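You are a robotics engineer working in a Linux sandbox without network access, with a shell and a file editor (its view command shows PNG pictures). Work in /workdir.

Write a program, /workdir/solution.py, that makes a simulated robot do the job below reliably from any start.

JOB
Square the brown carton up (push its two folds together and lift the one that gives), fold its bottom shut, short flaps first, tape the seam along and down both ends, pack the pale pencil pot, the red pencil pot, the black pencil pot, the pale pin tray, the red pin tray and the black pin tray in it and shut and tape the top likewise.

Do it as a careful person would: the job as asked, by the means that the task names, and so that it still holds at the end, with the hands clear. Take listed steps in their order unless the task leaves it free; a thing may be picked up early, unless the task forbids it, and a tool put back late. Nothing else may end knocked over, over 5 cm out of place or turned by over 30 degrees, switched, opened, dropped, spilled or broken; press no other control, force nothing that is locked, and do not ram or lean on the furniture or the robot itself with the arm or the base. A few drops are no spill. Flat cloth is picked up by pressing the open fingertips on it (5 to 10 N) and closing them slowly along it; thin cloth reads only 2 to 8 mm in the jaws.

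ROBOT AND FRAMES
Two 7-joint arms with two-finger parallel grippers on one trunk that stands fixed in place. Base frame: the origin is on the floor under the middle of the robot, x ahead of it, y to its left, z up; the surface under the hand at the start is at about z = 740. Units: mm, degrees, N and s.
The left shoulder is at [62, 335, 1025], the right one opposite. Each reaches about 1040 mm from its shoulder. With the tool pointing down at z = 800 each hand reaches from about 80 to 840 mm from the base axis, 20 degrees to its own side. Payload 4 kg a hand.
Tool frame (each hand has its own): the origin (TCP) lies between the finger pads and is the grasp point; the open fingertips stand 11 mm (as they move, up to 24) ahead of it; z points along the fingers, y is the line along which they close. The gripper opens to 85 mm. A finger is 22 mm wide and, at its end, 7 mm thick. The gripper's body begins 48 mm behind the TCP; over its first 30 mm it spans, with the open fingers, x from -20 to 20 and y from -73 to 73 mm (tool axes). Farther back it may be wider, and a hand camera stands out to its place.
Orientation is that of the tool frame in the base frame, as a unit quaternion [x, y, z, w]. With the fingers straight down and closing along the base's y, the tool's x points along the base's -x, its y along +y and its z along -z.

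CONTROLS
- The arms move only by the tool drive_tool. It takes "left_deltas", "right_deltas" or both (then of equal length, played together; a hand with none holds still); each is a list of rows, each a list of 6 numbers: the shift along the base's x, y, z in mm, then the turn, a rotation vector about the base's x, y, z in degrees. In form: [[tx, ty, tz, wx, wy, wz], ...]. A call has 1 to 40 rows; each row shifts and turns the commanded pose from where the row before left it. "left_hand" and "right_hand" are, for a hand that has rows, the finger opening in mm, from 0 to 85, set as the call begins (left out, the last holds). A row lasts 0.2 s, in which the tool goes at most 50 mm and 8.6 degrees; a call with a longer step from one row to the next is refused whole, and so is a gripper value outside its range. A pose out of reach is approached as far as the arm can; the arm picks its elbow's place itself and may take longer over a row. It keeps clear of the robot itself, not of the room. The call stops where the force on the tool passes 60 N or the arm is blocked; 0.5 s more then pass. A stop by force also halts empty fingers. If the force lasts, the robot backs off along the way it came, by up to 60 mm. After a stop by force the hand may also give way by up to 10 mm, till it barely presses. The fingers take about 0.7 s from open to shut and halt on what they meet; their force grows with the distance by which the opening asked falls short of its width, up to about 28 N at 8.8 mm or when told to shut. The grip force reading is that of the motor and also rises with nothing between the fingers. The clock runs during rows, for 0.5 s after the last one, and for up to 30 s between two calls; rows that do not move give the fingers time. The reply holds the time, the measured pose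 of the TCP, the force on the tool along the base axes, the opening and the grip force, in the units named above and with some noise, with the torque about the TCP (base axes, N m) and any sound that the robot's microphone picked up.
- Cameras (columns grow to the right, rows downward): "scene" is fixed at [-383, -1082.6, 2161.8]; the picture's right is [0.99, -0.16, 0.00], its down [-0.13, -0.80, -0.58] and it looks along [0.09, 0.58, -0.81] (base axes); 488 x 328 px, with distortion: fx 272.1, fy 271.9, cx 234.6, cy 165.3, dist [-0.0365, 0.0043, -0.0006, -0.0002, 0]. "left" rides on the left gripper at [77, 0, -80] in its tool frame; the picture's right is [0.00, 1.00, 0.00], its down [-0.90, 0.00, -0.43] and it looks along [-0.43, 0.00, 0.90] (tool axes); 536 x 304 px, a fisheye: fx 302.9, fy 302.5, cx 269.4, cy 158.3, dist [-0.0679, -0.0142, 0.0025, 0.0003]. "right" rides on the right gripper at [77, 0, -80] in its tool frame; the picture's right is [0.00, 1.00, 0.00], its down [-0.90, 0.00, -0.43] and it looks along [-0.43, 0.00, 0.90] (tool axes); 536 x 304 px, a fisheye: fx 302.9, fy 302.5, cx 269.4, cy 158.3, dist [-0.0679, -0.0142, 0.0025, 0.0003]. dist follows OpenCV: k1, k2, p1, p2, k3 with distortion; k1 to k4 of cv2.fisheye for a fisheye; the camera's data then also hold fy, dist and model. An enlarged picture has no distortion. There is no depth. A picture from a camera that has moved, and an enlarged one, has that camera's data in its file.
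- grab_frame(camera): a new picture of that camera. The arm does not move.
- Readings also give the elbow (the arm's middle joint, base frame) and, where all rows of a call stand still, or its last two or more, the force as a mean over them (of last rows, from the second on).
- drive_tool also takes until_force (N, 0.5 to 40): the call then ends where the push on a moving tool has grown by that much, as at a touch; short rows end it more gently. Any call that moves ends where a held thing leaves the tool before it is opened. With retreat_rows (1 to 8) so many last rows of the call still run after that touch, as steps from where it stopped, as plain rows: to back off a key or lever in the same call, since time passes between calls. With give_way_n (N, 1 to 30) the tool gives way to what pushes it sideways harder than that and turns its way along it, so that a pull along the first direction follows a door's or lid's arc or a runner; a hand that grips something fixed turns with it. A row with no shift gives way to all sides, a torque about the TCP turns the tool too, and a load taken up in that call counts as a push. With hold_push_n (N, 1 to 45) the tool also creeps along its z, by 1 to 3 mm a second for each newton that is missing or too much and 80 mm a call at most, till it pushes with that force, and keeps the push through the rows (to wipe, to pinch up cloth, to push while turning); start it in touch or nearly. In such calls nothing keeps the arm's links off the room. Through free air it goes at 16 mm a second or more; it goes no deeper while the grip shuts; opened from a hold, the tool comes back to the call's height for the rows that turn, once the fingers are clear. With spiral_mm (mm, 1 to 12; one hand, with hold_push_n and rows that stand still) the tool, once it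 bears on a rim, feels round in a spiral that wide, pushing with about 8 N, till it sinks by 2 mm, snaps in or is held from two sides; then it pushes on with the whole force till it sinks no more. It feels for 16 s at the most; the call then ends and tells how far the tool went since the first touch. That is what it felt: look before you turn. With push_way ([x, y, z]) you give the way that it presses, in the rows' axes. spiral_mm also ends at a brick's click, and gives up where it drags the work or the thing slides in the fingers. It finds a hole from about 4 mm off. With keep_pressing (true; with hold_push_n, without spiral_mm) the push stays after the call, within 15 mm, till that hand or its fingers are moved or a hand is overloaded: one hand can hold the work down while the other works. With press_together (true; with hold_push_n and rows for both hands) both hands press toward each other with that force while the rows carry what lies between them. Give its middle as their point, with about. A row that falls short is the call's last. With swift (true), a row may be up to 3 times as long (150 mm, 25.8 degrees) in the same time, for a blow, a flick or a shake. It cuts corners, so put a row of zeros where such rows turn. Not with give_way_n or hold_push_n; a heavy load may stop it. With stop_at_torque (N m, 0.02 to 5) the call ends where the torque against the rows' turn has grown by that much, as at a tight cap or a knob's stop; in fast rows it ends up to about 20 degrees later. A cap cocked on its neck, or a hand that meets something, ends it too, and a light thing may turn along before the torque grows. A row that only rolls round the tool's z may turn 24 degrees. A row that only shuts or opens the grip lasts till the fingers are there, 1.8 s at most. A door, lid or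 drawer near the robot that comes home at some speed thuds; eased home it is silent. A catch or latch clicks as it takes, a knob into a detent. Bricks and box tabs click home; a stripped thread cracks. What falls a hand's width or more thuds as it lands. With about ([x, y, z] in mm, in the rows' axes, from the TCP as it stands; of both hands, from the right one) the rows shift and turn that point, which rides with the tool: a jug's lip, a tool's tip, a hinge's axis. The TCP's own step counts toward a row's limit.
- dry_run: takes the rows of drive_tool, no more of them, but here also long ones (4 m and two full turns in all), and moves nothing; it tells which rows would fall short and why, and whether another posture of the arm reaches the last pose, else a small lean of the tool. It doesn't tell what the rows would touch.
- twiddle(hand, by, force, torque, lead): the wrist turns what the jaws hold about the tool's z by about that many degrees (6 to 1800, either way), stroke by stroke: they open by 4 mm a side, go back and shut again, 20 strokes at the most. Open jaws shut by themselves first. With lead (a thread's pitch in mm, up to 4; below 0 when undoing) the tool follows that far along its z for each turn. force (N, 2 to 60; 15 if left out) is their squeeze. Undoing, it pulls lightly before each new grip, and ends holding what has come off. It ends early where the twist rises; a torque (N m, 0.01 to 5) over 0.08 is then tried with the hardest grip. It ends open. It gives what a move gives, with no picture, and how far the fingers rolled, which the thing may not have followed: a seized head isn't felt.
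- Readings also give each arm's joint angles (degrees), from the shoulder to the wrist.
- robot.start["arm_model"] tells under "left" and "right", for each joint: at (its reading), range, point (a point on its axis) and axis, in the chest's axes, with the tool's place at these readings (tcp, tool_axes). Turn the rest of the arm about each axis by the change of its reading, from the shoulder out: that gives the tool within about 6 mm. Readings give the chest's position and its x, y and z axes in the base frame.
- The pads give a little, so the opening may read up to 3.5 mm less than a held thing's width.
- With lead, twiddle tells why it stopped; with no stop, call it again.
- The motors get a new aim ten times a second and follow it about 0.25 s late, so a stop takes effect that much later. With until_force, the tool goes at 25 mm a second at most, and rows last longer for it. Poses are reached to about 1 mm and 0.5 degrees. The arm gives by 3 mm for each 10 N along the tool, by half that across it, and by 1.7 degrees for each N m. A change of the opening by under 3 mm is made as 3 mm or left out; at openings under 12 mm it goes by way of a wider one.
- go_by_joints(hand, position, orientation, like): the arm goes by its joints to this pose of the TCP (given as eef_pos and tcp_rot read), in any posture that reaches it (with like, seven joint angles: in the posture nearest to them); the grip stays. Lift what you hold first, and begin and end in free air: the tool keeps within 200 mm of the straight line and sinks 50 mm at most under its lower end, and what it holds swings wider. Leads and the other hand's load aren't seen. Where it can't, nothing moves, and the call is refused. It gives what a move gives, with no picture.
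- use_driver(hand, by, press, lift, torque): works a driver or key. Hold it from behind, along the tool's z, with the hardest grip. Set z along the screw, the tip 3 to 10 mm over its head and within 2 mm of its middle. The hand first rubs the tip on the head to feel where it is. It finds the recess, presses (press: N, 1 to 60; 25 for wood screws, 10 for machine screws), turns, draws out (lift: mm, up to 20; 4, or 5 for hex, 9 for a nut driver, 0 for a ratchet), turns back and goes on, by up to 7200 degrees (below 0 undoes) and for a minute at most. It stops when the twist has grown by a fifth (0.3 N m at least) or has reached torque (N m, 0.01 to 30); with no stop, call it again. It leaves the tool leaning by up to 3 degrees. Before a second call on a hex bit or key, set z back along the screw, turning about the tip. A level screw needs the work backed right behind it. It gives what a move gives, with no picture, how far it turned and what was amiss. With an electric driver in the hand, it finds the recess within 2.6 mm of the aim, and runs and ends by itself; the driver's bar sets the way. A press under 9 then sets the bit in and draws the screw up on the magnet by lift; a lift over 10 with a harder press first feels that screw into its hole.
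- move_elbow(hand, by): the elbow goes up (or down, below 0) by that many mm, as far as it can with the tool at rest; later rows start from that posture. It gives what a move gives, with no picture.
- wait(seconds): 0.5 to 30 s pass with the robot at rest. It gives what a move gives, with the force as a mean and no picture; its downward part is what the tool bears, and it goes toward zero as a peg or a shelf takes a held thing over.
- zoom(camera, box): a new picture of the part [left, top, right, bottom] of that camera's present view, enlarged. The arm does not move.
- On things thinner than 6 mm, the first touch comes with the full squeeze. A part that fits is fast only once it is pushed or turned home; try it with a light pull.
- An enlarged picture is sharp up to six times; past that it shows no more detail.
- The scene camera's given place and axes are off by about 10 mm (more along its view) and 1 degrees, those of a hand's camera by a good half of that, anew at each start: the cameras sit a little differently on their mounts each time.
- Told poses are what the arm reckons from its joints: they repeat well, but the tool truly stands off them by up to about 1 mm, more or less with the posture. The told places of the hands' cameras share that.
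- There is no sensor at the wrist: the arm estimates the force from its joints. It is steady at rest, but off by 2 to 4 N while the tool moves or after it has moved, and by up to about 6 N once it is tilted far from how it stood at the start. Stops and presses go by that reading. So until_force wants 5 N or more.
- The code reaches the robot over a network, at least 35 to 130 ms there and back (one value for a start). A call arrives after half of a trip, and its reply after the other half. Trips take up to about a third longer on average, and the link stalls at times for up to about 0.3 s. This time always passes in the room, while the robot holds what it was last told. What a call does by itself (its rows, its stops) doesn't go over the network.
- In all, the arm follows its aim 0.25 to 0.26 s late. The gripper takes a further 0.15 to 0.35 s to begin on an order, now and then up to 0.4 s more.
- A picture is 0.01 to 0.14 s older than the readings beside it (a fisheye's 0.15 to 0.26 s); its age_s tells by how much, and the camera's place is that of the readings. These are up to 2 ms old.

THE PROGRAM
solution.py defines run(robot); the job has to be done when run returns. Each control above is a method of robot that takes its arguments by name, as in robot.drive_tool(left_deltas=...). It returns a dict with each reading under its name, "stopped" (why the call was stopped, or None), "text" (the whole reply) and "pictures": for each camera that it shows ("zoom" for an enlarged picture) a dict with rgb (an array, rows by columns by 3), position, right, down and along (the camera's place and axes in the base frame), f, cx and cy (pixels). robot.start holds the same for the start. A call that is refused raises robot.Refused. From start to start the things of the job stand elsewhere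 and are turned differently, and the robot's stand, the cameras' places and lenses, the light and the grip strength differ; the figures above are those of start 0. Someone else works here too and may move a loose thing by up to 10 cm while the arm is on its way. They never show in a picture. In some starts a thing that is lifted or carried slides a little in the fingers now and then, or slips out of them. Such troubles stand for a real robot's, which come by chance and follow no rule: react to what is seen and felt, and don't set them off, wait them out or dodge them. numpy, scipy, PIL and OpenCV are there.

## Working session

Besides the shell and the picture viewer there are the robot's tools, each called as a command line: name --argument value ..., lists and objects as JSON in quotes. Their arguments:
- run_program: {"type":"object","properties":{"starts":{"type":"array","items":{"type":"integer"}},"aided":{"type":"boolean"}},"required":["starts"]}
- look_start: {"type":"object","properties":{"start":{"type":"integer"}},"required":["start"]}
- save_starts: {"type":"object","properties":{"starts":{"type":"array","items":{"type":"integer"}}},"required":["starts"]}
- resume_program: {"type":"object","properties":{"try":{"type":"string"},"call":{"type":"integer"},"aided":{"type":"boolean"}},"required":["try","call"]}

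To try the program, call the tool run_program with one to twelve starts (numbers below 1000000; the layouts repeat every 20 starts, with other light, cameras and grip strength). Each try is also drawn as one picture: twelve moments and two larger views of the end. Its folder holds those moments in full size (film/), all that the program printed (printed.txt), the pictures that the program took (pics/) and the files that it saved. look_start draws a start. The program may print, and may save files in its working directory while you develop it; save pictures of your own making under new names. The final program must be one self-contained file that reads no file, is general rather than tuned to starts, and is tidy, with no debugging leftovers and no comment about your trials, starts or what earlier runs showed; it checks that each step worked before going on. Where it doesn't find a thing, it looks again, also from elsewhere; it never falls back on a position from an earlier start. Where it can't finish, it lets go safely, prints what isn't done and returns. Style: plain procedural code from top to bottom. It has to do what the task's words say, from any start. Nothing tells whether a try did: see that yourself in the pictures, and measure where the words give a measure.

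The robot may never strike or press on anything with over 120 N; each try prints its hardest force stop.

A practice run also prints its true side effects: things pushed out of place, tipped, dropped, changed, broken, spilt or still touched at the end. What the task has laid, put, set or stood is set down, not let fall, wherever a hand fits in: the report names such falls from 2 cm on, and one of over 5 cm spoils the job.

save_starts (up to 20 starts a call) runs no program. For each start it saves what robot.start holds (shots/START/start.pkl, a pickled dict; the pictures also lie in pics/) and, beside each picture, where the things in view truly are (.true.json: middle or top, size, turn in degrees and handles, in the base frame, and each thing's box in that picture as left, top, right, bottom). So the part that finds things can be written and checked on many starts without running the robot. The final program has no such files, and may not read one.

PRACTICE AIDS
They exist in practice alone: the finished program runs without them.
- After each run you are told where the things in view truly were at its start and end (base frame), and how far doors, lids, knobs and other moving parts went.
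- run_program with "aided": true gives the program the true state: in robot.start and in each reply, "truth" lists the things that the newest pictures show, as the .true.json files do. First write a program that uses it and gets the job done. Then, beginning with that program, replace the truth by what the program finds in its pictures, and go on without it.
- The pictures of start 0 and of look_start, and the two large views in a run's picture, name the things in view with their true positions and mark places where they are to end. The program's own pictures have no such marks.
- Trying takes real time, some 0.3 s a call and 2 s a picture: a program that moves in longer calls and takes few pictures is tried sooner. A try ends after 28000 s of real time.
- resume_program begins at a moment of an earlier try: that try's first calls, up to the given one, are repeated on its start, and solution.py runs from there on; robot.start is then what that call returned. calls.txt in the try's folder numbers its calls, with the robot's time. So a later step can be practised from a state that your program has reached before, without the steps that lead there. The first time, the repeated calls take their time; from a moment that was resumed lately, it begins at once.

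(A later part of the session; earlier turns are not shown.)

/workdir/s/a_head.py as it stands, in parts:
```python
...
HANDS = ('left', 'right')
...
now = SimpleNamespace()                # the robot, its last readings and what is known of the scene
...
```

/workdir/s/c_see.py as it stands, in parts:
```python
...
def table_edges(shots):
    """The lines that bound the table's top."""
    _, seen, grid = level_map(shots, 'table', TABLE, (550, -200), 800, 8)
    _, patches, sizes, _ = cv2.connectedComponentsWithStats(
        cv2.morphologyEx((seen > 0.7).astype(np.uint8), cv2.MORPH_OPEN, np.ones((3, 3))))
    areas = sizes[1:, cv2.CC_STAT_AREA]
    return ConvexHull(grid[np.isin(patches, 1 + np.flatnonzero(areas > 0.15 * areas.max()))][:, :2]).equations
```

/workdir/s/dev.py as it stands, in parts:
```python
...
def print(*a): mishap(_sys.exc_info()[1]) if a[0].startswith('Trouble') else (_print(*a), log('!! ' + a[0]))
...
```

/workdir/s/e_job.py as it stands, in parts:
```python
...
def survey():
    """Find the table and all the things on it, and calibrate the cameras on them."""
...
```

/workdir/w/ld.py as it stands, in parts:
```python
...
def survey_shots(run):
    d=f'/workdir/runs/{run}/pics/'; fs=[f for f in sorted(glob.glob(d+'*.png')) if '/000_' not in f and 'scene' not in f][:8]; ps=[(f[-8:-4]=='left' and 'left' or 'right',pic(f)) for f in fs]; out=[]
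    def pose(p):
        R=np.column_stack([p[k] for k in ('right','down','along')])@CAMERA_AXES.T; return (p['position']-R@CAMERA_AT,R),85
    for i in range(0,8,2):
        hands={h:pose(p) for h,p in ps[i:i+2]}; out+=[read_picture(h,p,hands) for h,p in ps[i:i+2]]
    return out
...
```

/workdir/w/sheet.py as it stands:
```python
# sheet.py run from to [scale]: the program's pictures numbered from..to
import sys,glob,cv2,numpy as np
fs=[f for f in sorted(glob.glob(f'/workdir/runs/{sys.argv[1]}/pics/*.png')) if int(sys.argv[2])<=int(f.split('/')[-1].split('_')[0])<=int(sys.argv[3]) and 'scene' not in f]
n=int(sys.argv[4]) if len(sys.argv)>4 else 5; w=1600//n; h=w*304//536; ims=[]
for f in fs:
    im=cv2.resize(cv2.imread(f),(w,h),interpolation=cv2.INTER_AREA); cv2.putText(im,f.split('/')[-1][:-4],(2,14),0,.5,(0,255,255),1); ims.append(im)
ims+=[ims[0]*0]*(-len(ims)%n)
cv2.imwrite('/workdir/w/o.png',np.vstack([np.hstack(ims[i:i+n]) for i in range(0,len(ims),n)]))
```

run_program --starts '[120,121,122,123,124,125,126,127,128,129,130,131]'

```text
start 120: the program ran to its end; ended at 1185 s after 448 calls; force stops 0; side effects: none; picture: runs/092_start120/film.png
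truly, at the start (base frame, mm): brown carton middle [473.0, -307.0, 742.0], turned -105.0 degrees; pale pencil pot middle [357.0, 175.0, 775.0], turned 55.0 degrees; brown carton inside top [432.0, -296.0, 823.0], turned -105.0 degrees; red pencil pot middle [357.0, 45.0, 775.0], turned -108.0 degrees; black pencil pot middle [603.0, 117.0, 775.0], turned -4.0 degrees; pale pin tray middle [345.0, -67.0, 757.0], turned -99.0 degrees; red pin tray middle [484.0, -78.0, 757.0], turned -170.0 degrees; black pin tray middle [511.0, 44.0, 757.0], turned -16.0 degrees; brown carton back top flap middle [516.0, -485.0, 751.0], turned to 0.0 degrees (shut 90.0, open 0.0); brown carton front top flap middle [558.0, -331.0, 742.0], turned to 0.0 degrees (shut 90.0, open 0.0); brown carton back wall middle [431.0, -462.0, 751.0], turned to 178.0 degrees (shut 90.0, open 0.0); brown carton left top flap middle [563.0, -301.0, 748.0], turned to 0.0 degrees (shut 90.0, open 0.0); brown carton left wall middle [481.0, -278.0, 748.0], turned to 2.0 degrees (shut 90.0, open 0.0); leaflet middle [755.0, -371.0, 873.0], turned -92.0 degrees; brown carton back bottom flap middle [345.0, -438.0, 751.0], turned to 0.0 degrees (shut 90.0, open 0.0); brown carton front bottom flap middle [387.0, -284.0, 742.0], turned to 0.0 degrees (shut 90.0, open 0.0)
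truly, at the end (base frame, mm): brown carton middle [571.0, -325.0, 790.0], turned -80.0 degrees; peen hammer middle [328.0, 562.0, 788.0], turned -90.0 degrees; red tape gun middle [451.0, -704.0, 769.0], turned 23.0 degrees; paper label middle [546.0, 570.0, 816.0], turned -90.0 degrees; brown carton right top flap middle [503.0, -410.0, 834.0], turned to 90.0 degrees (shut 90.0, open 0.0); brown carton right wall middle [511.0, -450.0, 790.0], turned to 89.3 degrees (shut 90.0, open 0.0); label feeder middle [599.0, 570.0, 777.0], turned -90.0 degrees
truly, parts that move: brown carton back top flap turns from 90 (shut) to 0 (open) degrees: 0 at the start, -41.8 to 90.5 on the way, 90.1 at the end; brown carton front top flap turns from 90 (shut) to 0 (open) degrees: 0 at the start, -35.7 to 90.3 on the way, 90.3 at the end; brown carton back wall turns from 90 (shut) to 0 (open) degrees: 178 at the start, 45 to 178 on the way, 90.7 at the end; brown carton left top flap turns from 90 (shut) to 0 (open) degrees: 0 at the start, 0 to 94.7 on the way, 90 at the end; brown carton left wall turns from 90 (shut) to 0 (open) degrees: 2 at the start, 2 to 135 on the way, 89.3 at the end; brown carton back bottom flap turns from 90 (shut) to 0 (open) degrees: 0 at the start, -4.2 to 90.3 on the way, 90 at the end; brown carton front bottom flap turns from 90 (shut) to 0 (open) degrees: 0 at the start, 0 to 90.4 on the way, 90 at the end; brown carton left bottom flap turns from 90 (shut) to 0 (open) degrees: 0 at the start, 0 to 93.4 on the way, 89.7 at the end
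Trouble while trying to pack the red pin tray: the red pin tray has slipped out of the fingers

start 121: the program ran to its end; ended at 1225 s after 465 calls; force stops 0; side effects: none; picture: runs/092_start121/film.png
truly, at the start (base frame, mm): brown carton middle [588.0, -225.0, 742.0], turned -105.0 degrees; pale pencil pot middle [438.0, 32.0, 775.0], turned 101.0 degrees; brown carton inside top [547.0, -214.0, 823.0], turned -105.0 degrees; red pencil pot middle [495.0, 208.0, 775.0], turned -172.0 degrees; black pencil pot middle [534.0, 116.0, 775.0], turned -140.0 degrees; pale pin tray middle [388.0, -104.0, 757.0], turned -43.0 degrees; red pin tray middle [405.0, 199.0, 757.0], turned -129.0 degrees; black pin tray middle [572.0, 11.0, 757.0], turned -171.0 degrees; brown carton back bottom flap middle [461.0, -356.0, 751.0], turned to 0.0 degrees (shut 90.0, open 0.0); brown carton front bottom flap middle [502.0, -202.0, 742.0], turned to 0.0 degrees (shut 90.0, open 0.0); brown carton left bottom flap middle [513.0, -174.0, 748.0], turned to 0.0 degrees (shut 90.0, open 0.0); brown carton back wall middle [547.0, -379.0, 751.0], turned to 178.0 degrees (shut 90.0, open 0.0); brown carton left wall middle [595.0, -195.0, 748.0], turned to 2.0 degrees (shut 90.0, open 0.0); brown carton back top flap middle [633.0, -402.0, 751.0], turned to 0.0 degrees (shut 90.0, open 0.0); brown carton front top flap middle [674.0, -247.0, 742.0], turned to 0.0 degrees (shut 90.0, open 0.0); brown carton left top flap middle [678.0, -217.0, 748.0], turned to 0.0 degrees (shut 90.0, open 0.0)
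truly, at the end (base frame, mm): brown carton middle [554.0, -330.0, 790.0], turned -81.0 degrees; peen hammer middle [378.0, 612.0, 788.0], turned -90.0 degrees; paper label middle [596.0, 620.0, 816.0], turned -90.0 degrees; red tape gun middle [545.0, -651.0, 769.0], turned 35.0 degrees; brown carton right top flap middle [484.0, -416.0, 834.0], turned to 90.0 degrees (shut 90.0, open 0.0); brown carton right wall middle [492.0, -456.0, 790.0], turned to 88.4 degrees (shut 90.0, open 0.0); brown carton back top flap middle [434.0, -355.0, 838.0], turned to 90.1 degrees (shut 90.0, open 0.0)
truly, parts that move: brown carton back bottom flap turns from 90 (shut) to 0 (open) degrees: 0 at the start, -3.6 to 90.3 on the way, 90 at the end; brown carton front bottom flap turns from 90 (shut) to 0 (open) degrees: 0 at the start, 0 to 90.4 on the way, 90 at the end; brown carton left bottom flap turns from 90 (shut) to 0 (open) degrees: 0 at the start, 0 to 94.2 on the way, 89.7 at the end; brown carton back wall turns from 90 (shut) to 0 (open) degrees: 178 at the start, 45.6 to 178 on the way, 91.6 at the end; brown carton left wall turns from 90 (shut) to 0 (open) degrees: 2 at the start, 2 to 134.4 on the way, 88.4 at the end; brown carton back top flap turns from 90 (shut) to 0 (open) degrees: 0 at the start, -31.2 to 90.5 on the way, 90.1 at the end; brown carton front top flap turns from 90 (shut) to 0 (open) degrees: 0 at the start, -44.7 to 90.3 on the way, 90.3 at the end; brown carton left top flap turns from 90 (shut) to 0 (open) degrees: 0 at the start, 0 to 94.9 on the way, 90 at the end
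Trouble while trying to pack the black pin tray: the right hand did not get where it should

start 122: the program ran to its end; ended at 1236 s after 469 calls; force stops 0; side effects: none; picture: runs/092_start122/film.png
truly, at the start (base frame, mm): brown carton middle [504.0, -306.0, 742.0], turned -107.0 degrees; pale pencil pot middle [535.0, -93.0, 775.0], turned 177.0 degrees; brown carton inside top [464.0, -294.0, 823.0], turned -107.0 degrees; red pencil pot middle [612.0, -90.0, 775.0], turned -3.0 degrees; black pencil pot middle [374.0, 14.0, 775.0], turned -6.0 degrees; pale pin tray middle [432.0, -80.0, 757.0], turned -145.0 degrees; red pin tray middle [495.0, 113.0, 757.0], turned 23.0 degrees; black pin tray middle [646.0, 167.0, 757.0], turned 43.0 degrees; brown carton back wall middle [459.0, -459.0, 751.0], turned to 178.0 degrees (shut 90.0, open 0.0); brown carton back bottom flap middle [374.0, -434.0, 751.0], turned to 0.0 degrees (shut 90.0, open 0.0); brown carton back top flap middle [544.0, -484.0, 751.0], turned to 0.0 degrees (shut 90.0, open 0.0); brown carton left wall middle [513.0, -277.0, 748.0], turned to 2.0 degrees (shut 90.0, open 0.0); brown carton front bottom flap middle [419.0, -280.0, 742.0], turned to 0.0 degrees (shut 90.0, open 0.0); brown carton left bottom flap middle [432.0, -253.0, 748.0], turned to 0.0 degrees (shut 90.0, open 0.0); brown carton front top flap middle [590.0, -331.0, 742.0], turned to 0.0 degrees (shut 90.0, open 0.0); brown carton left top flap middle [594.0, -301.0, 748.0], turned to 0.0 degrees (shut 90.0, open 0.0)
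truly, at the end (base frame, mm): brown carton middle [476.0, -378.0, 790.0], turned -90.0 degrees; peen hammer middle [378.0, 562.0, 788.0], turned -90.0 degrees; brown carton right top flap middle [394.0, -451.0, 834.0], turned to 90.0 degrees (shut 90.0, open 0.0); brown carton right wall middle [394.0, -491.0, 790.0], turned to 88.8 degrees (shut 90.0, open 0.0); red tape gun middle [498.0, -690.0, 769.0], turned 9.0 degrees; paper label middle [596.0, 570.0, 816.0], turned -90.0 degrees; brown carton back top flap middle [353.0, -381.0, 838.0], turned to 90.2 degrees (shut 90.0, open 0.0); brown carton front top flap middle [436.0, -378.0, 838.0], turned to 90.2 degrees (shut 90.0, open 0.0); brown carton back wall middle [313.0, -381.0, 790.0], turned to 91.2 degrees (shut 90.0, open 0.0)
truly, parts that move: brown carton back wall turns from 90 (shut) to 0 (open) degrees: 178 at the start, 46.1 to 178 on the way, 91.2 at the end; brown carton back bottom flap turns from 90 (shut) to 0 (open) degrees: 0 at the start, -4 to 90.3 on the way, 90 at the end; brown carton back top flap turns from 90 (shut) to 0 (open) degrees: 0 at the start, -32.6 to 90.5 on the way, 90.2 at the end; brown carton left wall turns from 90 (shut) to 0 (open) degrees: 2 at the start, 2 to 133.9 on the way, 88.8 at the end; brown carton front bottom flap turns from 90 (shut) to 0 (open) degrees: 0 at the start, 0 to 90.4 on the way, 90 at the end; brown carton left bottom flap turns from 90 (shut) to 0 (open) degrees: 0 at the start, 0 to 93.8 on the way, 89.7 at the end; brown carton front top flap turns from 90 (shut) to 0 (open) degrees: 0 at the start, -42.6 to 90.3 on the way, 90.2 at the end; brown carton left top flap turns from 90 (shut) to 0 (open) degrees: 0 at the start, 0 to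 94.7 on the way, 89.9 at the end
Trouble while trying to pack the pale pencil pot: the pale pencil pot is no longer under the hand

start 123: the program ran to its end; ended at 1169 s after 438 calls; force stops 0; side effects: none; picture: runs/092_start123/film.png
truly, at the start (base frame, mm): brown carton middle [373.0, -155.0, 742.0], turned -90.0 degrees; pale pencil pot middle [572.0, 179.0, 775.0], turned -32.0 degrees; brown carton inside top [331.0, -155.0, 823.0], turned -90.0 degrees; red pencil pot middle [383.0, 103.0, 775.0], turned -168.0 degrees; black pencil pot middle [235.0, 185.0, 775.0], turned 3.0 degrees; pale pin tray middle [545.0, -47.0, 757.0], turned -80.0 degrees; red pin tray middle [345.0, 256.0, 757.0], turned 152.0 degrees; black pin tray middle [581.0, 64.0, 757.0], turned 144.0 degrees; leaflet middle [707.0, -235.0, 873.0], turned -90.0 degrees; brown carton front top flap middle [462.0, -155.0, 742.0], turned to 0.0 degrees (shut 90.0, open 0.0); brown carton left top flap middle [458.0, -125.0, 748.0], turned to 0.0 degrees (shut 90.0, open 0.0); brown carton back top flap middle [462.0, -315.0, 751.0], turned to 0.0 degrees (shut 90.0, open 0.0); brown carton left wall middle [373.0, -125.0, 748.0], turned to 2.0 degrees (shut 90.0, open 0.0); brown carton back wall middle [373.0, -315.0, 751.0], turned to 178.0 degrees (shut 90.0, open 0.0); brown carton left bottom flap middle [288.0, -125.0, 748.0], turned to 0.0 degrees (shut 90.0, open 0.0); brown carton front bottom flap middle [284.0, -155.0, 742.0], turned to 0.0 degrees (shut 90.0, open 0.0)
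truly, at the end (base frame, mm): brown carton middle [511.0, -273.0, 790.0], turned -70.0 degrees; paper label middle [496.0, 670.0, 816.0], turned -90.0 degrees; peen hammer middle [278.0, 662.0, 788.0], turned -90.0 degrees; red tape gun middle [393.0, -567.0, 769.0], turned 10.0 degrees; label feeder middle [549.0, 670.0, 777.0], turned -90.0 degrees; brown carton right top flap middle [457.0, -369.0, 834.0], turned to 89.9 degrees (shut 90.0, open 0.0); brown carton right wall middle [471.0, -407.0, 790.0], turned to 88.9 degrees (shut 90.0, open 0.0)
truly, parts that move: brown carton front top flap turns from 90 (shut) to 0 (open) degrees: 0 at the start, -41.8 to 90.3 on the way, 90.2 at the end; brown carton left top flap turns from 90 (shut) to 0 (open) degrees: 0 at the start, 0 to 94.5 on the way, 89.9 at the end; brown carton back top flap turns from 90 (shut) to 0 (open) degrees: 0 at the start, -33.9 to 90.5 on the way, 90.1 at the end; brown carton left wall turns from 90 (shut) to 0 (open) degrees: 2 at the start, 2 to 133.7 on the way, 88.9 at the end; brown carton back wall turns from 90 (shut) to 0 (open) degrees: 178 at the start, 46.3 to 178 on the way, 91.1 at the end; brown carton left bottom flap turns from 90 (shut) to 0 (open) degrees: 0 at the start, 0 to 93.4 on the way, 89.7 at the end; brown carton front bottom flap turns from 90 (shut) to 0 (open) degrees: 0 at the start, 0 to 90.4 on the way, 90 at the end; brown carton back bottom flap turns from 90 (shut) to 0 (open) degrees: 0 at the start, -3.7 to 90.3 on the way, 90 at the end

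start 124: the program ran to its end; ended at 1255 s after 468 calls; force stops 0; side effects: none; picture: runs/092_start124/film.png
truly, at the start (base frame, mm): brown carton middle [381.0, -76.0, 742.0], turned -74.0 degrees; pale pencil pot middle [309.0, 294.0, 775.0], turned -42.0 degrees; brown carton inside top [341.0, -88.0, 823.0], turned -74.0 degrees; red pencil pot middle [541.0, 389.0, 775.0], turned 91.0 degrees; black pencil pot middle [590.0, 230.0, 775.0], turned 129.0 degrees; pale pin tray middle [363.0, 117.0, 757.0], turned -155.0 degrees; red pin tray middle [448.0, 236.0, 757.0], turned 152.0 degrees; black pin tray middle [553.0, 86.0, 757.0], turned -90.0 degrees; brown carton left top flap middle [454.0, -23.0, 748.0], turned to 0.0 degrees (shut 90.0, open 0.0); brown carton front top flap middle [466.0, -51.0, 742.0], turned to 0.0 degrees (shut 90.0, open 0.0); brown carton left wall middle [373.0, -47.0, 748.0], turned to 2.0 degrees (shut 90.0, open 0.0); brown carton back top flap middle [511.0, -205.0, 751.0], turned to 0.0 degrees (shut 90.0, open 0.0); brown carton back wall middle [426.0, -230.0, 751.0], turned to 178.0 degrees (shut 90.0, open 0.0); brown carton left bottom flap middle [291.0, -71.0, 748.0], turned to 0.0 degrees (shut 90.0, open 0.0); brown carton front bottom flap middle [296.0, -101.0, 742.0], turned to 0.0 degrees (shut 90.0, open 0.0); brown carton back bottom flap middle [341.0, -254.0, 751.0], turned to 0.0 degrees (shut 90.0, open 0.0)
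truly, at the end (base frame, mm): brown carton middle [443.0, -359.0, 790.0], turned -91.0 degrees; peen hammer middle [328.0, 762.0, 788.0], turned -90.0 degrees; paper label middle [546.0, 770.0, 816.0], turned -90.0 degrees; brown carton right top flap middle [359.0, -430.0, 834.0], turned to 90.0 degrees (shut 90.0, open 0.0); brown carton right wall middle [359.0, -471.0, 790.0], turned to 88.7 degrees (shut 90.0, open 0.0); label feeder middle [599.0, 770.0, 777.0], turned -90.0 degrees; brown carton back top flap middle [320.0, -360.0, 838.0], turned to 90.2 degrees (shut 90.0, open 0.0); brown carton front top flap middle [402.0, -358.0, 838.0], turned to 90.3 degrees (shut 90.0, open 0.0); red tape gun middle [528.0, -508.0, 769.0], turned -1.0 degrees
truly, parts that move: brown carton left top flap turns from 90 (shut) to 0 (open) degrees: 0 at the start, 0 to 94 on the way, 90 at the end; brown carton front top flap turns from 90 (shut) to 0 (open) degrees: 0 at the start, -40 to 90.3 on the way, 90.3 at the end; brown carton left wall turns from 90 (shut) to 0 (open) degrees: 2 at the start, 2 to 134 on the way, 88.7 at the end; brown carton back top flap turns from 90 (shut) to 0 (open) degrees: 0 at the start, -37.2 to 90.4 on the way, 90.2 at the end; brown carton back wall turns from 90 (shut) to 0 (open) degrees: 178 at the start, 46 to 178 on the way, 91.3 at the end; brown carton left bottom flap turns from 90 (shut) to 0 (open) degrees: 0 at the start, 0 to 93.7 on the way, 89.7 at the end; brown carton front bottom flap turns from 90 (shut) to 0 (open) degrees: 0 at the start, 0 to 90.4 on the way, 90 at the end; brown carton back bottom flap turns from 90 (shut) to 0 (open) degrees: 0 at the start, -3.5 to 90.3 on the way, 90 at the end

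start 125: the program ran to its end; ended at 1232 s after 495 calls; force stops 0; side effects: none; picture: runs/092_start125/film.png
truly, at the start (base frame, mm): brown carton middle [373.0, -55.0, 742.0], turned -90.0 degrees; pale pencil pot middle [498.0, 364.0, 775.0], turned 46.0 degrees; brown carton inside top [331.0, -55.0, 823.0], turned -90.0 degrees; red pencil pot middle [409.0, 317.0, 775.0], turned 32.0 degrees; black pencil pot middle [312.0, 293.0, 775.0], turned 23.0 degrees; pale pin tray middle [268.0, 160.0, 757.0], turned -118.0 degrees; red pin tray middle [415.0, 140.0, 757.0], turned -15.0 degrees; black pin tray middle [583.0, 216.0, 757.0], turned 24.0 degrees; brown carton left wall middle [373.0, -25.0, 748.0], turned to 2.0 degrees (shut 90.0, open 0.0); brown carton left top flap middle [458.0, -25.0, 748.0], turned to 0.0 degrees (shut 90.0, open 0.0); brown carton left bottom flap middle [288.0, -25.0, 748.0], turned to 0.0 degrees (shut 90.0, open 0.0); brown carton front top flap middle [462.0, -55.0, 742.0], turned to 0.0 degrees (shut 90.0, open 0.0); brown carton front bottom flap middle [284.0, -55.0, 742.0], turned to 0.0 degrees (shut 90.0, open 0.0); brown carton back wall middle [373.0, -215.0, 751.0], turned to 178.0 degrees (shut 90.0, open 0.0); brown carton back top flap middle [462.0, -215.0, 751.0], turned to 0.0 degrees (shut 90.0, open 0.0); brown carton back bottom flap middle [284.0, -215.0, 751.0], turned to 0.0 degrees (shut 90.0, open 0.0)
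truly, at the end (base frame, mm): brown carton middle [524.0, -231.0, 790.0], turned -70.0 degrees; paper label middle [496.0, 770.0, 816.0], turned -90.0 degrees; peen hammer middle [278.0, 762.0, 788.0], turned -90.0 degrees; label feeder middle [549.0, 770.0, 777.0], turned -90.0 degrees; red tape gun middle [398.0, -477.0, 769.0], turned 11.0 degrees
truly, parts that move: brown carton left wall turns from 90 (shut) to 0 (open) degrees: 2 at the start, 2 to 134.6 on the way, 89.2 at the end; brown carton left top flap turns from 90 (shut) to 0 (open) degrees: 0 at the start, 0 to 93.9 on the way, 90 at the end; brown carton left bottom flap turns from 90 (shut) to 0 (open) degrees: 0 at the start, 0 to 93.7 on the way, 89.7 at the end; brown carton front top flap turns from 90 (shut) to 0 (open) degrees: 0 at the start, -36.1 to 90.3 on the way, 90.3 at the end; brown carton front bottom flap turns from 90 (shut) to 0 (open) degrees: 0 at the start, 0 to 90.5 on the way, 90 at the end; brown carton back wall turns from 90 (shut) to 0 (open) degrees: 178 at the start, 45.4 to 178 on the way, 90.8 at the end; brown carton back top flap turns from 90 (shut) to 0 (open) degrees: 0 at the start, -40.3 to 90.4 on the way, 90.1 at the end; brown carton back bottom flap turns from 90 (shut) to 0 (open) degrees: 0 at the start, -3.4 to 90.3 on the way, 90 at the end

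start 126: the program ran to its end; ended at 1234 s after 469 calls; force stops 0; side effects: none; picture: runs/092_start126/film.png
truly, at the start (base frame, mm): brown carton middle [554.0, -135.0, 742.0], turned -114.0 degrees; pale pencil pot middle [470.0, 316.0, 775.0], turned 123.0 degrees; brown carton inside top [516.0, -118.0, 823.0], turned -114.0 degrees; red pencil pot middle [593.0, 303.0, 775.0], turned 141.0 degrees; black pencil pot middle [425.0, 182.0, 775.0], turned 172.0 degrees; pale pin tray middle [428.0, 88.0, 757.0], turned 42.0 degrees; red pin tray middle [537.0, 163.0, 757.0], turned 21.0 degrees; black pin tray middle [748.0, 122.0, 757.0], turned 135.0 degrees; brown carton left wall middle [567.0, -108.0, 748.0], turned to 2.0 degrees (shut 90.0, open 0.0); brown carton left bottom flap middle [489.0, -73.0, 748.0], turned to 0.0 degrees (shut 90.0, open 0.0); brown carton front bottom flap middle [473.0, -98.0, 742.0], turned to 0.0 degrees (shut 90.0, open 0.0); brown carton back wall middle [488.0, -281.0, 751.0], turned to 178.0 degrees (shut 90.0, open 0.0); brown carton back bottom flap middle [407.0, -244.0, 751.0], turned to 0.0 degrees (shut 90.0, open 0.0); brown carton left top flap middle [644.0, -143.0, 748.0], turned to 0.0 degrees (shut 90.0, open 0.0); brown carton front top flap middle [635.0, -172.0, 742.0], turned to 0.0 degrees (shut 90.0, open 0.0); brown carton back top flap middle [569.0, -317.0, 751.0], turned to 0.0 degrees (shut 90.0, open 0.0)
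truly, at the end (base frame, mm): brown carton middle [556.0, -251.0, 790.0], turned -69.0 degrees; peen hammer middle [428.0, 712.0, 788.0], turned -90.0 degrees; paper label middle [646.0, 720.0, 816.0], turned -90.0 degrees; red tape gun middle [579.0, -556.0, 769.0], turned 17.0 degrees
truly, parts that move: brown carton left wall turns from 90 (shut) to 0 (open) degrees: 2 at the start, 2 to 134.2 on the way, 89.4 at the end; brown carton left bottom flap turns from 90 (shut) to 0 (open) degrees: 0 at the start, 0 to 93.9 on the way, 89.7 at the end; brown carton front bottom flap turns from 90 (shut) to 0 (open) degrees: 0 at the start, 0 to 90.5 on the way, 90 at the end; brown carton back wall turns from 90 (shut) to 0 (open) degrees: 178 at the start, 45.9 to 178 on the way, 90.6 at the end; brown carton back bottom flap turns from 90 (shut) to 0 (open) degrees: 0 at the start, -2.9 to 90.3 on the way, 90 at the end; brown carton left top flap turns from 90 (shut) to 0 (open) degrees: 0 at the start, 0 to 94.6 on the way, 90 at the end; brown carton front top flap turns from 90 (shut) to 0 (open) degrees: 0 at the start, -39.2 to 90.3 on the way, 90.3 at the end; brown carton back top flap turns from 90 (shut) to 0 (open) degrees: 0 at the start, -37.4 to 90.5 on the way, 90.1 at the end
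Trouble while trying to tape its bottom: stopped in row 9 (left hand): the arm was blocked; the commanded pose is now the measured one

start 127: the program ran to its end; ended at 981 s after 368 calls; force stops 0; side effects: none; picture: runs/092_start127/film.png
truly, at the start (base frame, mm): brown carton middle [349.0, -135.0, 742.0], turned -73.0 degrees; pale pencil pot middle [384.0, 294.0, 775.0], turned -53.0 degrees; brown carton inside top [308.0, -147.0, 823.0], turned -73.0 degrees; red pencil pot middle [576.0, 346.0, 775.0], turned -66.0 degrees; black pencil pot middle [497.0, 120.0, 775.0], turned 90.0 degrees; pale pin tray middle [399.0, 75.0, 757.0], turned -81.0 degrees; red pin tray middle [339.0, 194.0, 757.0], turned -88.0 degrees; black pin tray middle [618.0, 173.0, 757.0], turned 113.0 degrees; brown carton left top flap middle [421.0, -81.0, 748.0], turned to 0.0 degrees (shut 90.0, open 0.0); brown carton front top flap middle [434.0, -109.0, 742.0], turned to 0.0 degrees (shut 90.0, open 0.0); brown carton left wall middle [340.0, -106.0, 748.0], turned to 2.0 degrees (shut 90.0, open 0.0); brown carton back top flap middle [480.0, -262.0, 751.0], turned to 0.0 degrees (shut 90.0, open 0.0); brown carton back wall middle [395.0, -288.0, 751.0], turned to 178.0 degrees (shut 90.0, open 0.0); brown carton left bottom flap middle [259.0, -130.0, 748.0], turned to 0.0 degrees (shut 90.0, open 0.0); brown carton front bottom flap middle [264.0, -160.0, 742.0], turned to 0.0 degrees (shut 90.0, open 0.0); brown carton back bottom flap middle [309.0, -313.0, 751.0], turned to 0.0 degrees (shut 90.0, open 0.0)
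truly, at the end (base frame, mm): brown carton middle [345.0, -243.0, 869.0], turned -100.0 degrees; pale pencil pot middle [384.0, 294.0, 775.0], turned -53.0 degrees; brown carton inside top [426.0, -257.0, 911.0], turned -100.0 degrees; red pencil pot middle [576.0, 346.0, 775.0], turned -66.0 degrees; black pencil pot middle [497.0, 120.0, 775.0], turned 90.0 degrees; pale pin tray middle [399.0, 75.0, 757.0], turned -81.0 degrees; red pin tray middle [339.0, 194.0, 757.0], turned -88.0 degrees; black pin tray middle [618.0, 173.0, 757.0], turned 113.0 degrees; peen hammer middle [328.0, 712.0, 788.0], turned -90.0 degrees; red tape gun middle [422.0, -737.0, 767.0], turned 157.0 degrees; brown carton right wall middle [406.0, -369.0, 869.0], turned to 88.8 degrees (shut 90.0, open 0.0); label feeder middle [599.0, 720.0, 777.0], turned -90.0 degrees; brown carton right bottom flap middle [414.0, -329.0, 913.0], turned to 89.9 degrees (shut 90.0, open 0.0)
truly, parts that move: brown carton left top flap turns from 90 (shut) to 0 (open) degrees: 0 at the start, 0 to 0.1 on the way, 0.1 at the end; brown carton front top flap turns from 90 (shut) to 0 (open) degrees: 0 at the start, -0.3 to 1.7 on the way, -0.3 at the end; brown carton left wall turns from 90 (shut) to 0 (open) degrees: 2 at the start, 2 to 133.7 on the way, 88.8 at the end; brown carton back top flap turns from 90 (shut) to 0 (open) degrees: 0 at the start, -0.3 to 2.4 on the way, 1.1 at the end; brown carton back wall turns from 90 (shut) to 0 (open) degrees: 178 at the start, 46.3 to 178 on the way, 91.2 at the end; brown carton left bottom flap turns from 90 (shut) to 0 (open) degrees: 0 at the start, 0 to 93.5 on the way, 89.9 at the end; brown carton front bottom flap turns from 90 (shut) to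 0 (open) degrees: 0 at the start, 0 to 90.4 on the way, 90.2 at the end; brown carton back bottom flap turns from 90 (shut) to 0 (open) degrees: 0 at the start, -3.1 to 90.3 on the way, 90.2 at the end
Trouble while trying to tape its bottom: the tape gun has slipped out of the fingers
Trouble while trying to tape its bottom: the tape gun has slipped out of the fingers
Trouble while trying to tape its bottom: something is in the way of the fingers
Trouble while trying to tape its bottom: something is in the way of the fingers
Trouble while trying to tape its bottom: something is in the way of the fingers
Trouble while trying to tape its bottom: something is in the way of the fingers
Trouble while trying to tape its bottom: something is in the way of the fingers
Trouble while trying to tape its bottom: something is in the way of the fingers
Trouble while trying to tape its bottom: something is in the way of the fingers
Not done: tape its bottom; stand it upright; open its top; pack the pale pencil pot; pack the red pencil pot; pack the black pencil pot; pack the pale pin tray; pack the red pin tray; pack the black pin tray; fold its top shut; tape its top; put the tape gun back

start 128: the program ran to its end; ended at 1158 s after 419 calls; force stops 0; side effects: none; picture: runs/092_start128/film.png
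truly, at the start (base frame, mm): brown carton middle [346.0, -215.0, 742.0], turned -74.0 degrees; pale pencil pot middle [528.0, 208.0, 775.0], turned 137.0 degrees; brown carton inside top [306.0, -227.0, 823.0], turned -74.0 degrees; red pencil pot middle [618.0, -43.0, 775.0], turned 40.0 degrees; black pencil pot middle [351.0, 46.0, 775.0], turned 90.0 degrees; pale pin tray middle [291.0, 139.0, 757.0], turned 102.0 degrees; red pin tray middle [473.0, 45.0, 757.0], turned -133.0 degrees; black pin tray middle [640.0, 100.0, 757.0], turned -176.0 degrees; leaflet middle [689.0, -332.0, 873.0], turned -90.0 degrees; brown carton left top flap middle [419.0, -162.0, 748.0], turned to 0.0 degrees (shut 90.0, open 0.0); brown carton front top flap middle [431.0, -190.0, 742.0], turned to 0.0 degrees (shut 90.0, open 0.0); brown carton back top flap middle [476.0, -344.0, 751.0], turned to 0.0 degrees (shut 90.0, open 0.0); brown carton left wall middle [338.0, -186.0, 748.0], turned to 2.0 degrees (shut 90.0, open 0.0); brown carton back wall middle [390.0, -369.0, 751.0], turned to 178.0 degrees (shut 90.0, open 0.0); brown carton left bottom flap middle [256.0, -210.0, 748.0], turned to 0.0 degrees (shut 90.0, open 0.0); brown carton front bottom flap middle [261.0, -240.0, 742.0], turned to 0.0 degrees (shut 90.0, open 0.0)
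truly, at the end (base frame, mm): brown carton middle [527.0, -324.0, 790.0], turned -79.0 degrees; peen hammer middle [328.0, 562.0, 788.0], turned -90.0 degrees; paper label middle [546.0, 570.0, 816.0], turned -90.0 degrees; red tape gun middle [486.0, -661.0, 769.0], turned 11.0 degrees; brown carton right top flap middle [460.0, -410.0, 834.0], turned to 89.9 degrees (shut 90.0, open 0.0); brown carton right wall middle [467.0, -450.0, 790.0], turned to 89.5 degrees (shut 90.0, open 0.0); label feeder middle [599.0, 570.0, 777.0], turned -90.0 degrees; brown carton back top flap middle [406.0, -349.0, 838.0], turned to 90.1 degrees (shut 90.0, open 0.0)
truly, parts that move: brown carton left top flap turns from 90 (shut) to 0 (open) degrees: 0 at the start, 0 to 93.6 on the way, 89.9 at the end; brown carton front top flap turns from 90 (shut) to 0 (open) degrees: 0 at the start, -37.5 to 90.3 on the way, 90.2 at the end; brown carton back top flap turns from 90 (shut) to 0 (open) degrees: 0 at the start, -38.3 to 90.5 on the way, 90.1 at the end; brown carton left wall turns from 90 (shut) to 0 (open) degrees: 2 at the start, 2 to 133.9 on the way, 89.5 at the end; brown carton back wall turns from 90 (shut) to 0 (open) degrees: 178 at the start, 46.1 to 178 on the way, 90.5 at the end; brown carton left bottom flap turns from 90 (shut) to 0 (open) degrees: 0 at the start, 0 to 94 on the way, 89.7 at the end; brown carton front bottom flap turns from 90 (shut) to 0 (open) degrees: 0 at the start, 0 to 90.5 on the way, 90 at the end; brown carton back bottom flap turns from 90 (shut) to 0 (open) degrees: 0 at the start, -2.8 to 90.3 on the way, 90 at the end

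start 129: the program ran to its end; ended at 1316 s after 544 calls; force stops 0; side effects: none; picture: runs/092_start129/film.png
truly, at the start (base frame, mm): brown carton middle [408.0, -76.0, 742.0], turned -70.0 degrees; pale pencil pot middle [529.0, 251.0, 775.0], turned -121.0 degrees; brown carton inside top [368.0, -90.0, 823.0], turned -70.0 degrees; red pencil pot middle [540.0, 159.0, 775.0], turned -42.0 degrees; black pencil pot middle [695.0, 232.0, 775.0], turned -80.0 degrees; pale pin tray middle [349.0, 112.0, 757.0], turned 173.0 degrees; red pin tray middle [361.0, 202.0, 757.0], turned -169.0 degrees; black pin tray middle [451.0, 362.0, 757.0], turned 76.0 degrees; brown carton left wall middle [398.0, -48.0, 748.0], turned to 2.0 degrees (shut 90.0, open 0.0); brown carton back wall middle [462.0, -227.0, 751.0], turned to 178.0 degrees (shut 90.0, open 0.0); brown carton left top flap middle [478.0, -19.0, 748.0], turned to 0.0 degrees (shut 90.0, open 0.0); brown carton front top flap middle [492.0, -46.0, 742.0], turned to 0.0 degrees (shut 90.0, open 0.0); brown carton back top flap middle [545.0, -197.0, 751.0], turned to 0.0 degrees (shut 90.0, open 0.0); brown carton left bottom flap middle [318.0, -76.0, 748.0], turned to 0.0 degrees (shut 90.0, open 0.0); brown carton front bottom flap middle [324.0, -106.0, 742.0], turned to 0.0 degrees (shut 90.0, open 0.0); brown carton back bottom flap middle [378.0, -257.0, 751.0], turned to 0.0 degrees (shut 90.0, open 0.0)
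truly, at the end (base frame, mm): brown carton middle [527.0, -207.0, 790.0], turned -70.0 degrees; peen hammer middle [378.0, 762.0, 788.0], turned -90.0 degrees
truly, parts that move: brown carton left wall turns from 90 (shut) to 0 (open) degrees: 2 at the start, 2 to 134.2 on the way, 89.8 at the end; brown carton back wall turns from 90 (shut) to 0 (open) degrees: 178 at the start, 45.8 to 178 on the way, 90.2 at the end; brown carton left top flap turns from 90 (shut) to 0 (open) degrees: 0 at the start, 0 to 93.5 on the way, 90 at the end; brown carton front top flap turns from 90 (shut) to 0 (open) degrees: 0 at the start, -33.9 to 90.3 on the way, 90.3 at the end; brown carton back top flap turns from 90 (shut) to 0 (open) degrees: 0 at the start, -42.4 to 90.5 on the way, 90 at the end; brown carton left bottom flap turns from 90 (shut) to 0 (open) degrees: 0 at the start, 0 to 93.6 on the way, 89.7 at the end; brown carton front bottom flap turns from 90 (shut) to 0 (open) degrees: 0 at the start, 0 to 90.4 on the way, 90 at the end; brown carton back bottom flap turns from 90 (shut) to 0 (open) degrees: 0 at the start, -3.3 to 90.3 on the way, 90 at the end
Trouble while trying to pack the pale pencil pot: the pale pencil pot is no longer under the hand
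Trouble while trying to pack the red pin tray: the red pin tray has slipped out of the fingers

start 130: the program ran to its end; ended at 1411 s after 562 calls; force stops 0; side effects: none; picture: runs/092_start130/film.png
truly, at the start (base frame, mm): pale pencil pot middle [387.0, 217.0, 775.0], turned -5.0 degrees; brown carton inside top [384.0, -63.0, 823.0], turned -89.0 degrees; red pencil pot middle [470.0, 246.0, 775.0], turned 85.0 degrees; black pencil pot middle [471.0, 387.0, 775.0], turned 67.0 degrees; pale pin tray middle [631.0, 229.0, 757.0], turned -2.0 degrees; red pin tray middle [367.0, 352.0, 757.0], turned -110.0 degrees; black pin tray middle [411.0, 92.0, 757.0], turned -179.0 degrees; brown carton left bottom flap middle [341.0, -34.0, 748.0], turned to 0.0 degrees (shut 90.0, open 0.0); brown carton left wall middle [425.0, -32.0, 748.0], turned to 2.0 degrees (shut 90.0, open 0.0); brown carton front bottom flap middle [337.0, -64.0, 742.0], turned to 0.0 degrees (shut 90.0, open 0.0); brown carton left top flap middle [510.0, -30.0, 748.0], turned to 0.0 degrees (shut 90.0, open 0.0); brown carton front top flap middle [515.0, -60.0, 742.0], turned to 0.0 degrees (shut 90.0, open 0.0); brown carton back bottom flap middle [340.0, -224.0, 751.0], turned to 0.0 degrees (shut 90.0, open 0.0); brown carton back wall middle [429.0, -222.0, 751.0], turned to 178.0 degrees (shut 90.0, open 0.0); brown carton back top flap middle [518.0, -220.0, 751.0], turned to 0.0 degrees (shut 90.0, open 0.0); leaflet middle [737.0, -88.0, 873.0], turned -94.0 degrees
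truly, at the end (base frame, mm): brown carton middle [542.0, -271.0, 790.0], turned -71.0 degrees; peen hammer middle [328.0, 762.0, 788.0], turned -90.0 degrees; paper label middle [546.0, 770.0, 816.0], turned -90.0 degrees; label feeder middle [599.0, 770.0, 777.0], turned -90.0 degrees
truly, parts that move: brown carton left bottom flap turns from 90 (shut) to 0 (open) degrees: 0 at the start, 0 to 93.5 on the way, 89.7 at the end; brown carton left wall turns from 90 (shut) to 0 (open) degrees: 2 at the start, 2 to 133.7 on the way, 88.1 at the end; brown carton front bottom flap turns from 90 (shut) to 0 (open) degrees: 0 at the start, 0 to 90.4 on the way, 90 at the end; brown carton left top flap turns from 90 (shut) to 0 (open) degrees: 0 at the start, 0 to 93.9 on the way, 90 at the end; brown carton front top flap turns from 90 (shut) to 0 (open) degrees: 0 at the start, -33.7 to 90.3 on the way, 90.3 at the end; brown carton back bottom flap turns from 90 (shut) to 0 (open) degrees: 0 at the start, -4.4 to 90.3 on the way, 90 at the end; brown carton back wall turns from 90 (shut) to 0 (open) degrees: 178 at the start, 46.3 to 178 on the way, 91.9 at the end; brown carton back top flap turns from 90 (shut) to 0 (open) degrees: 0 at the start, -43.2 to 90.4 on the way, 90.1 at the end
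Trouble while trying to tape its bottom: the tape gun has slipped out of the fingers
Trouble while trying to pack the pale pin tray: the pale pin tray is no longer under the hand
Trouble while trying to tape its top: the tape gun has slipped out of the fingers

start 131: the program ran to its end; ended at 1278 s after 498 calls; force stops 0; side effects: none; picture: runs/092_start131/film.png
truly, at the start (base frame, mm): brown carton middle [414.0, -228.0, 742.0], turned -99.0 degrees; pale pencil pot middle [227.0, 113.0, 775.0], turned 98.0 degrees; brown carton inside top [372.0, -221.0, 823.0], turned -99.0 degrees; red pencil pot middle [459.0, 10.0, 775.0], turned 152.0 degrees; black pencil pot middle [535.0, 145.0, 775.0], turned 62.0 degrees; pale pin tray middle [418.0, 167.0, 757.0], turned 126.0 degrees; red pin tray middle [247.0, -26.0, 757.0], turned -104.0 degrees; black pin tray middle [574.0, -9.0, 757.0], turned -3.0 degrees; brown carton left top flap middle [503.0, -213.0, 748.0], turned to 0.0 degrees (shut 90.0, open 0.0); brown carton front top flap middle [501.0, -243.0, 742.0], turned to 0.0 degrees (shut 90.0, open 0.0); brown carton left wall middle [419.0, -199.0, 748.0], turned to 2.0 degrees (shut 90.0, open 0.0); brown carton back top flap middle [475.0, -401.0, 751.0], turned to 0.0 degrees (shut 90.0, open 0.0); brown carton back wall middle [388.0, -386.0, 751.0], turned to 178.0 degrees (shut 90.0, open 0.0); leaflet middle [707.0, -335.0, 873.0], turned -90.0 degrees; brown carton left bottom flap middle [335.0, -185.0, 748.0], turned to 0.0 degrees (shut 90.0, open 0.0); brown carton front bottom flap middle [326.0, -214.0, 742.0], turned to 0.0 degrees (shut 90.0, open 0.0)
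truly, at the end (base frame, mm): brown carton middle [527.0, -329.0, 790.0], turned -80.0 degrees; peen hammer middle [278.0, 562.0, 788.0], turned -90.0 degrees; red tape gun middle [393.0, -669.0, 769.0], turned 9.0 degrees; paper label middle [496.0, 570.0, 816.0], turned -90.0 degrees; brown carton right top flap middle [458.0, -415.0, 834.0], turned to 89.9 degrees (shut 90.0, open 0.0); label feeder middle [549.0, 570.0, 777.0], turned -90.0 degrees; brown carton right wall middle [466.0, -455.0, 790.0], turned to 89.2 degrees (shut 90.0, open 0.0); brown carton back top flap middle [406.0, -353.0, 838.0], turned to 90.1 degrees (shut 90.0, open 0.0)
truly, parts that move: brown carton left top flap turns from 90 (shut) to 0 (open) degrees: 0 at the start, 0 to 94.6 on the way, 89.9 at the end; brown carton front top flap turns from 90 (shut) to 0 (open) degrees: 0 at the start, -39.8 to 90.3 on the way, 90.2 at the end; brown carton left wall turns from 90 (shut) to 0 (open) degrees: 2 at the start, 2 to 134.2 on the way, 89.2 at the end; brown carton back top flap turns from 90 (shut) to 0 (open) degrees: 0 at the start, -36.8 to 90.5 on the way, 90.1 at the end; brown carton back wall turns from 90 (shut) to 0 (open) degrees: 178 at the start, 45.8 to 178 on the way, 90.8 at the end; brown carton left bottom flap turns from 90 (shut) to 0 (open) degrees: 0 at the start, 0 to 93.5 on the way, 89.7 at the end; brown carton front bottom flap turns from 90 (shut) to 0 (open) degrees: 0 at the start, 0 to 90.4 on the way, 90 at the end; brown carton back bottom flap turns from 90 (shut) to 0 (open) degrees: 0 at the start, -4.4 to 90.3 on the way, 90 at the end
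Trouble while trying to pack the red pin tray: the red pin tray has slipped out of the fingers
Trouble while trying to pack the red pin tray: the fingers missed the red pin tray
Trouble while trying to pack the black pin tray: the black pin tray has slipped out of the fingers
```

```bash
cd /workdir; ls runs/092_start127/pics | wc -l; python3 w/sheet.py 092_start127 125 330 6
```

```text
146
```

View /workdir/w/o.png

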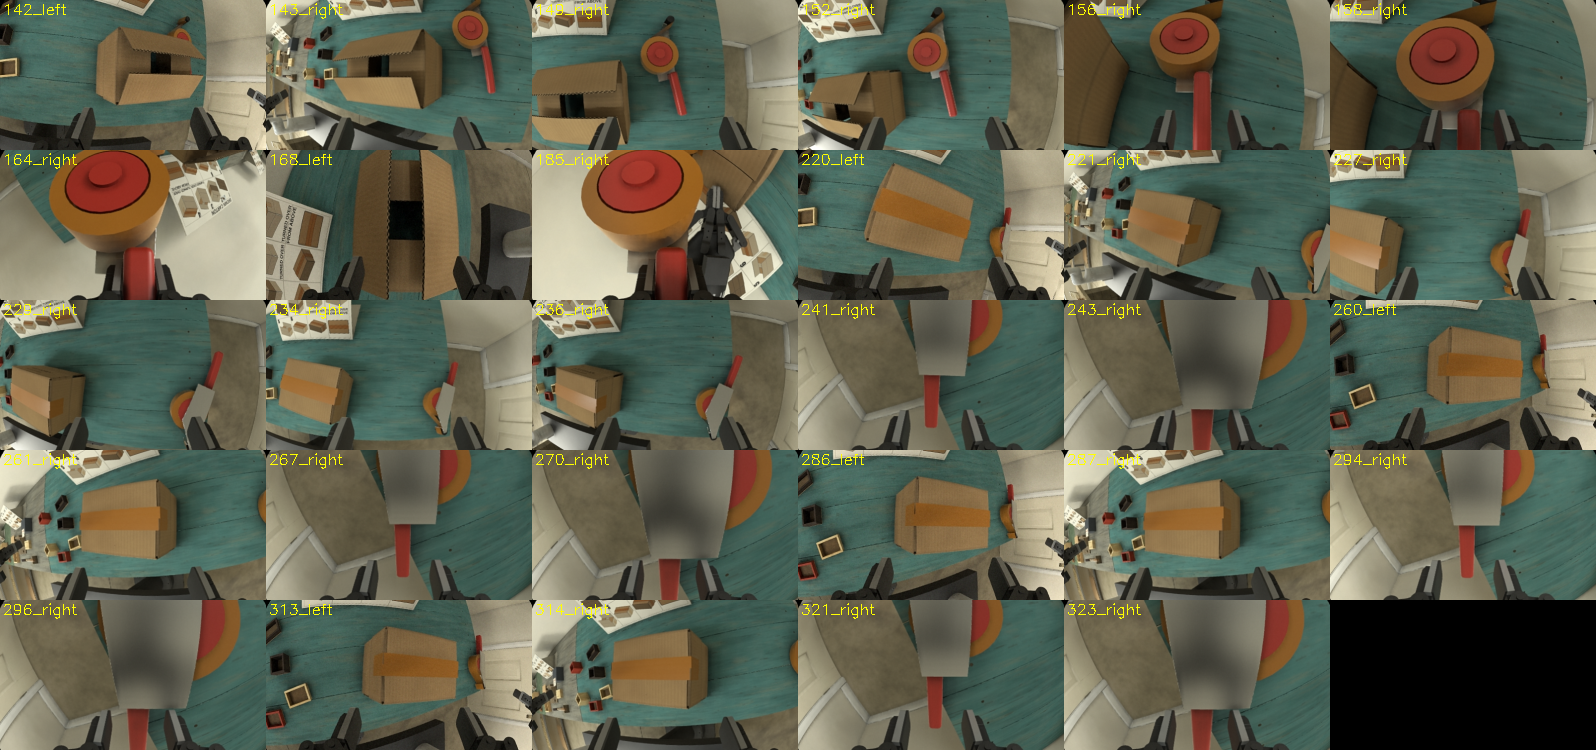

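```bash
cd /workdir; python3 w/sheet.py 092_start127 227 243 3; cd w; cat > t32.py <<'E'
import ld
from ld import *
run='092_start127'; now.mount={h:np.zeros(6) for h in HANDS}; now.table_colour={}
ld.report=lambda *a:None
shots=survey_shots(run); ld.shoot_whole_table=lambda: shots; survey(); print(now.places, now.table_edges.round(2))
pickle.dump({k:getattr(now,k) for k in ('mount','table_colour','places','table_edges','gun_home','gun_parking')},open('st127.pkl','wb'))
E
OMP_NUM_THREADS=1 python3 t32.py
```

```text
{'flat carton': array([ 369.66, -211.72,  -73.29]), 'tape gun': array([ 551.06, -544.91,    8.93]), 'leaflet': array([ 761.31, -165.06,  -93.74]), 'pale pencil pot': array([381.72, 294.72,  36.82]), 'red pencil pot': array([574.11, 346.26,  23.34]), 'black pencil pot': array([495.18, 119.73,  -0.05]), 'pale pin tray': array([397.1 ,  74.84, -80.94]), 'red pin tray': array([336.46, 194.72, -87.92]), 'black pin tray': array([615.69, 173.05, -67.24])} [[   1.     -0.01 -932.66]
 [  -1.      0.    238.  ]
 [   1.     -0.   -934.  ]
 [   0.      1.   -416.  ]
 [  -1.     -0.04  212.06]
 [   0.     -1.   -776.  ]
 [  -0.45    0.89 -254.91]
 [  -0.99    0.14  185.83]]
```

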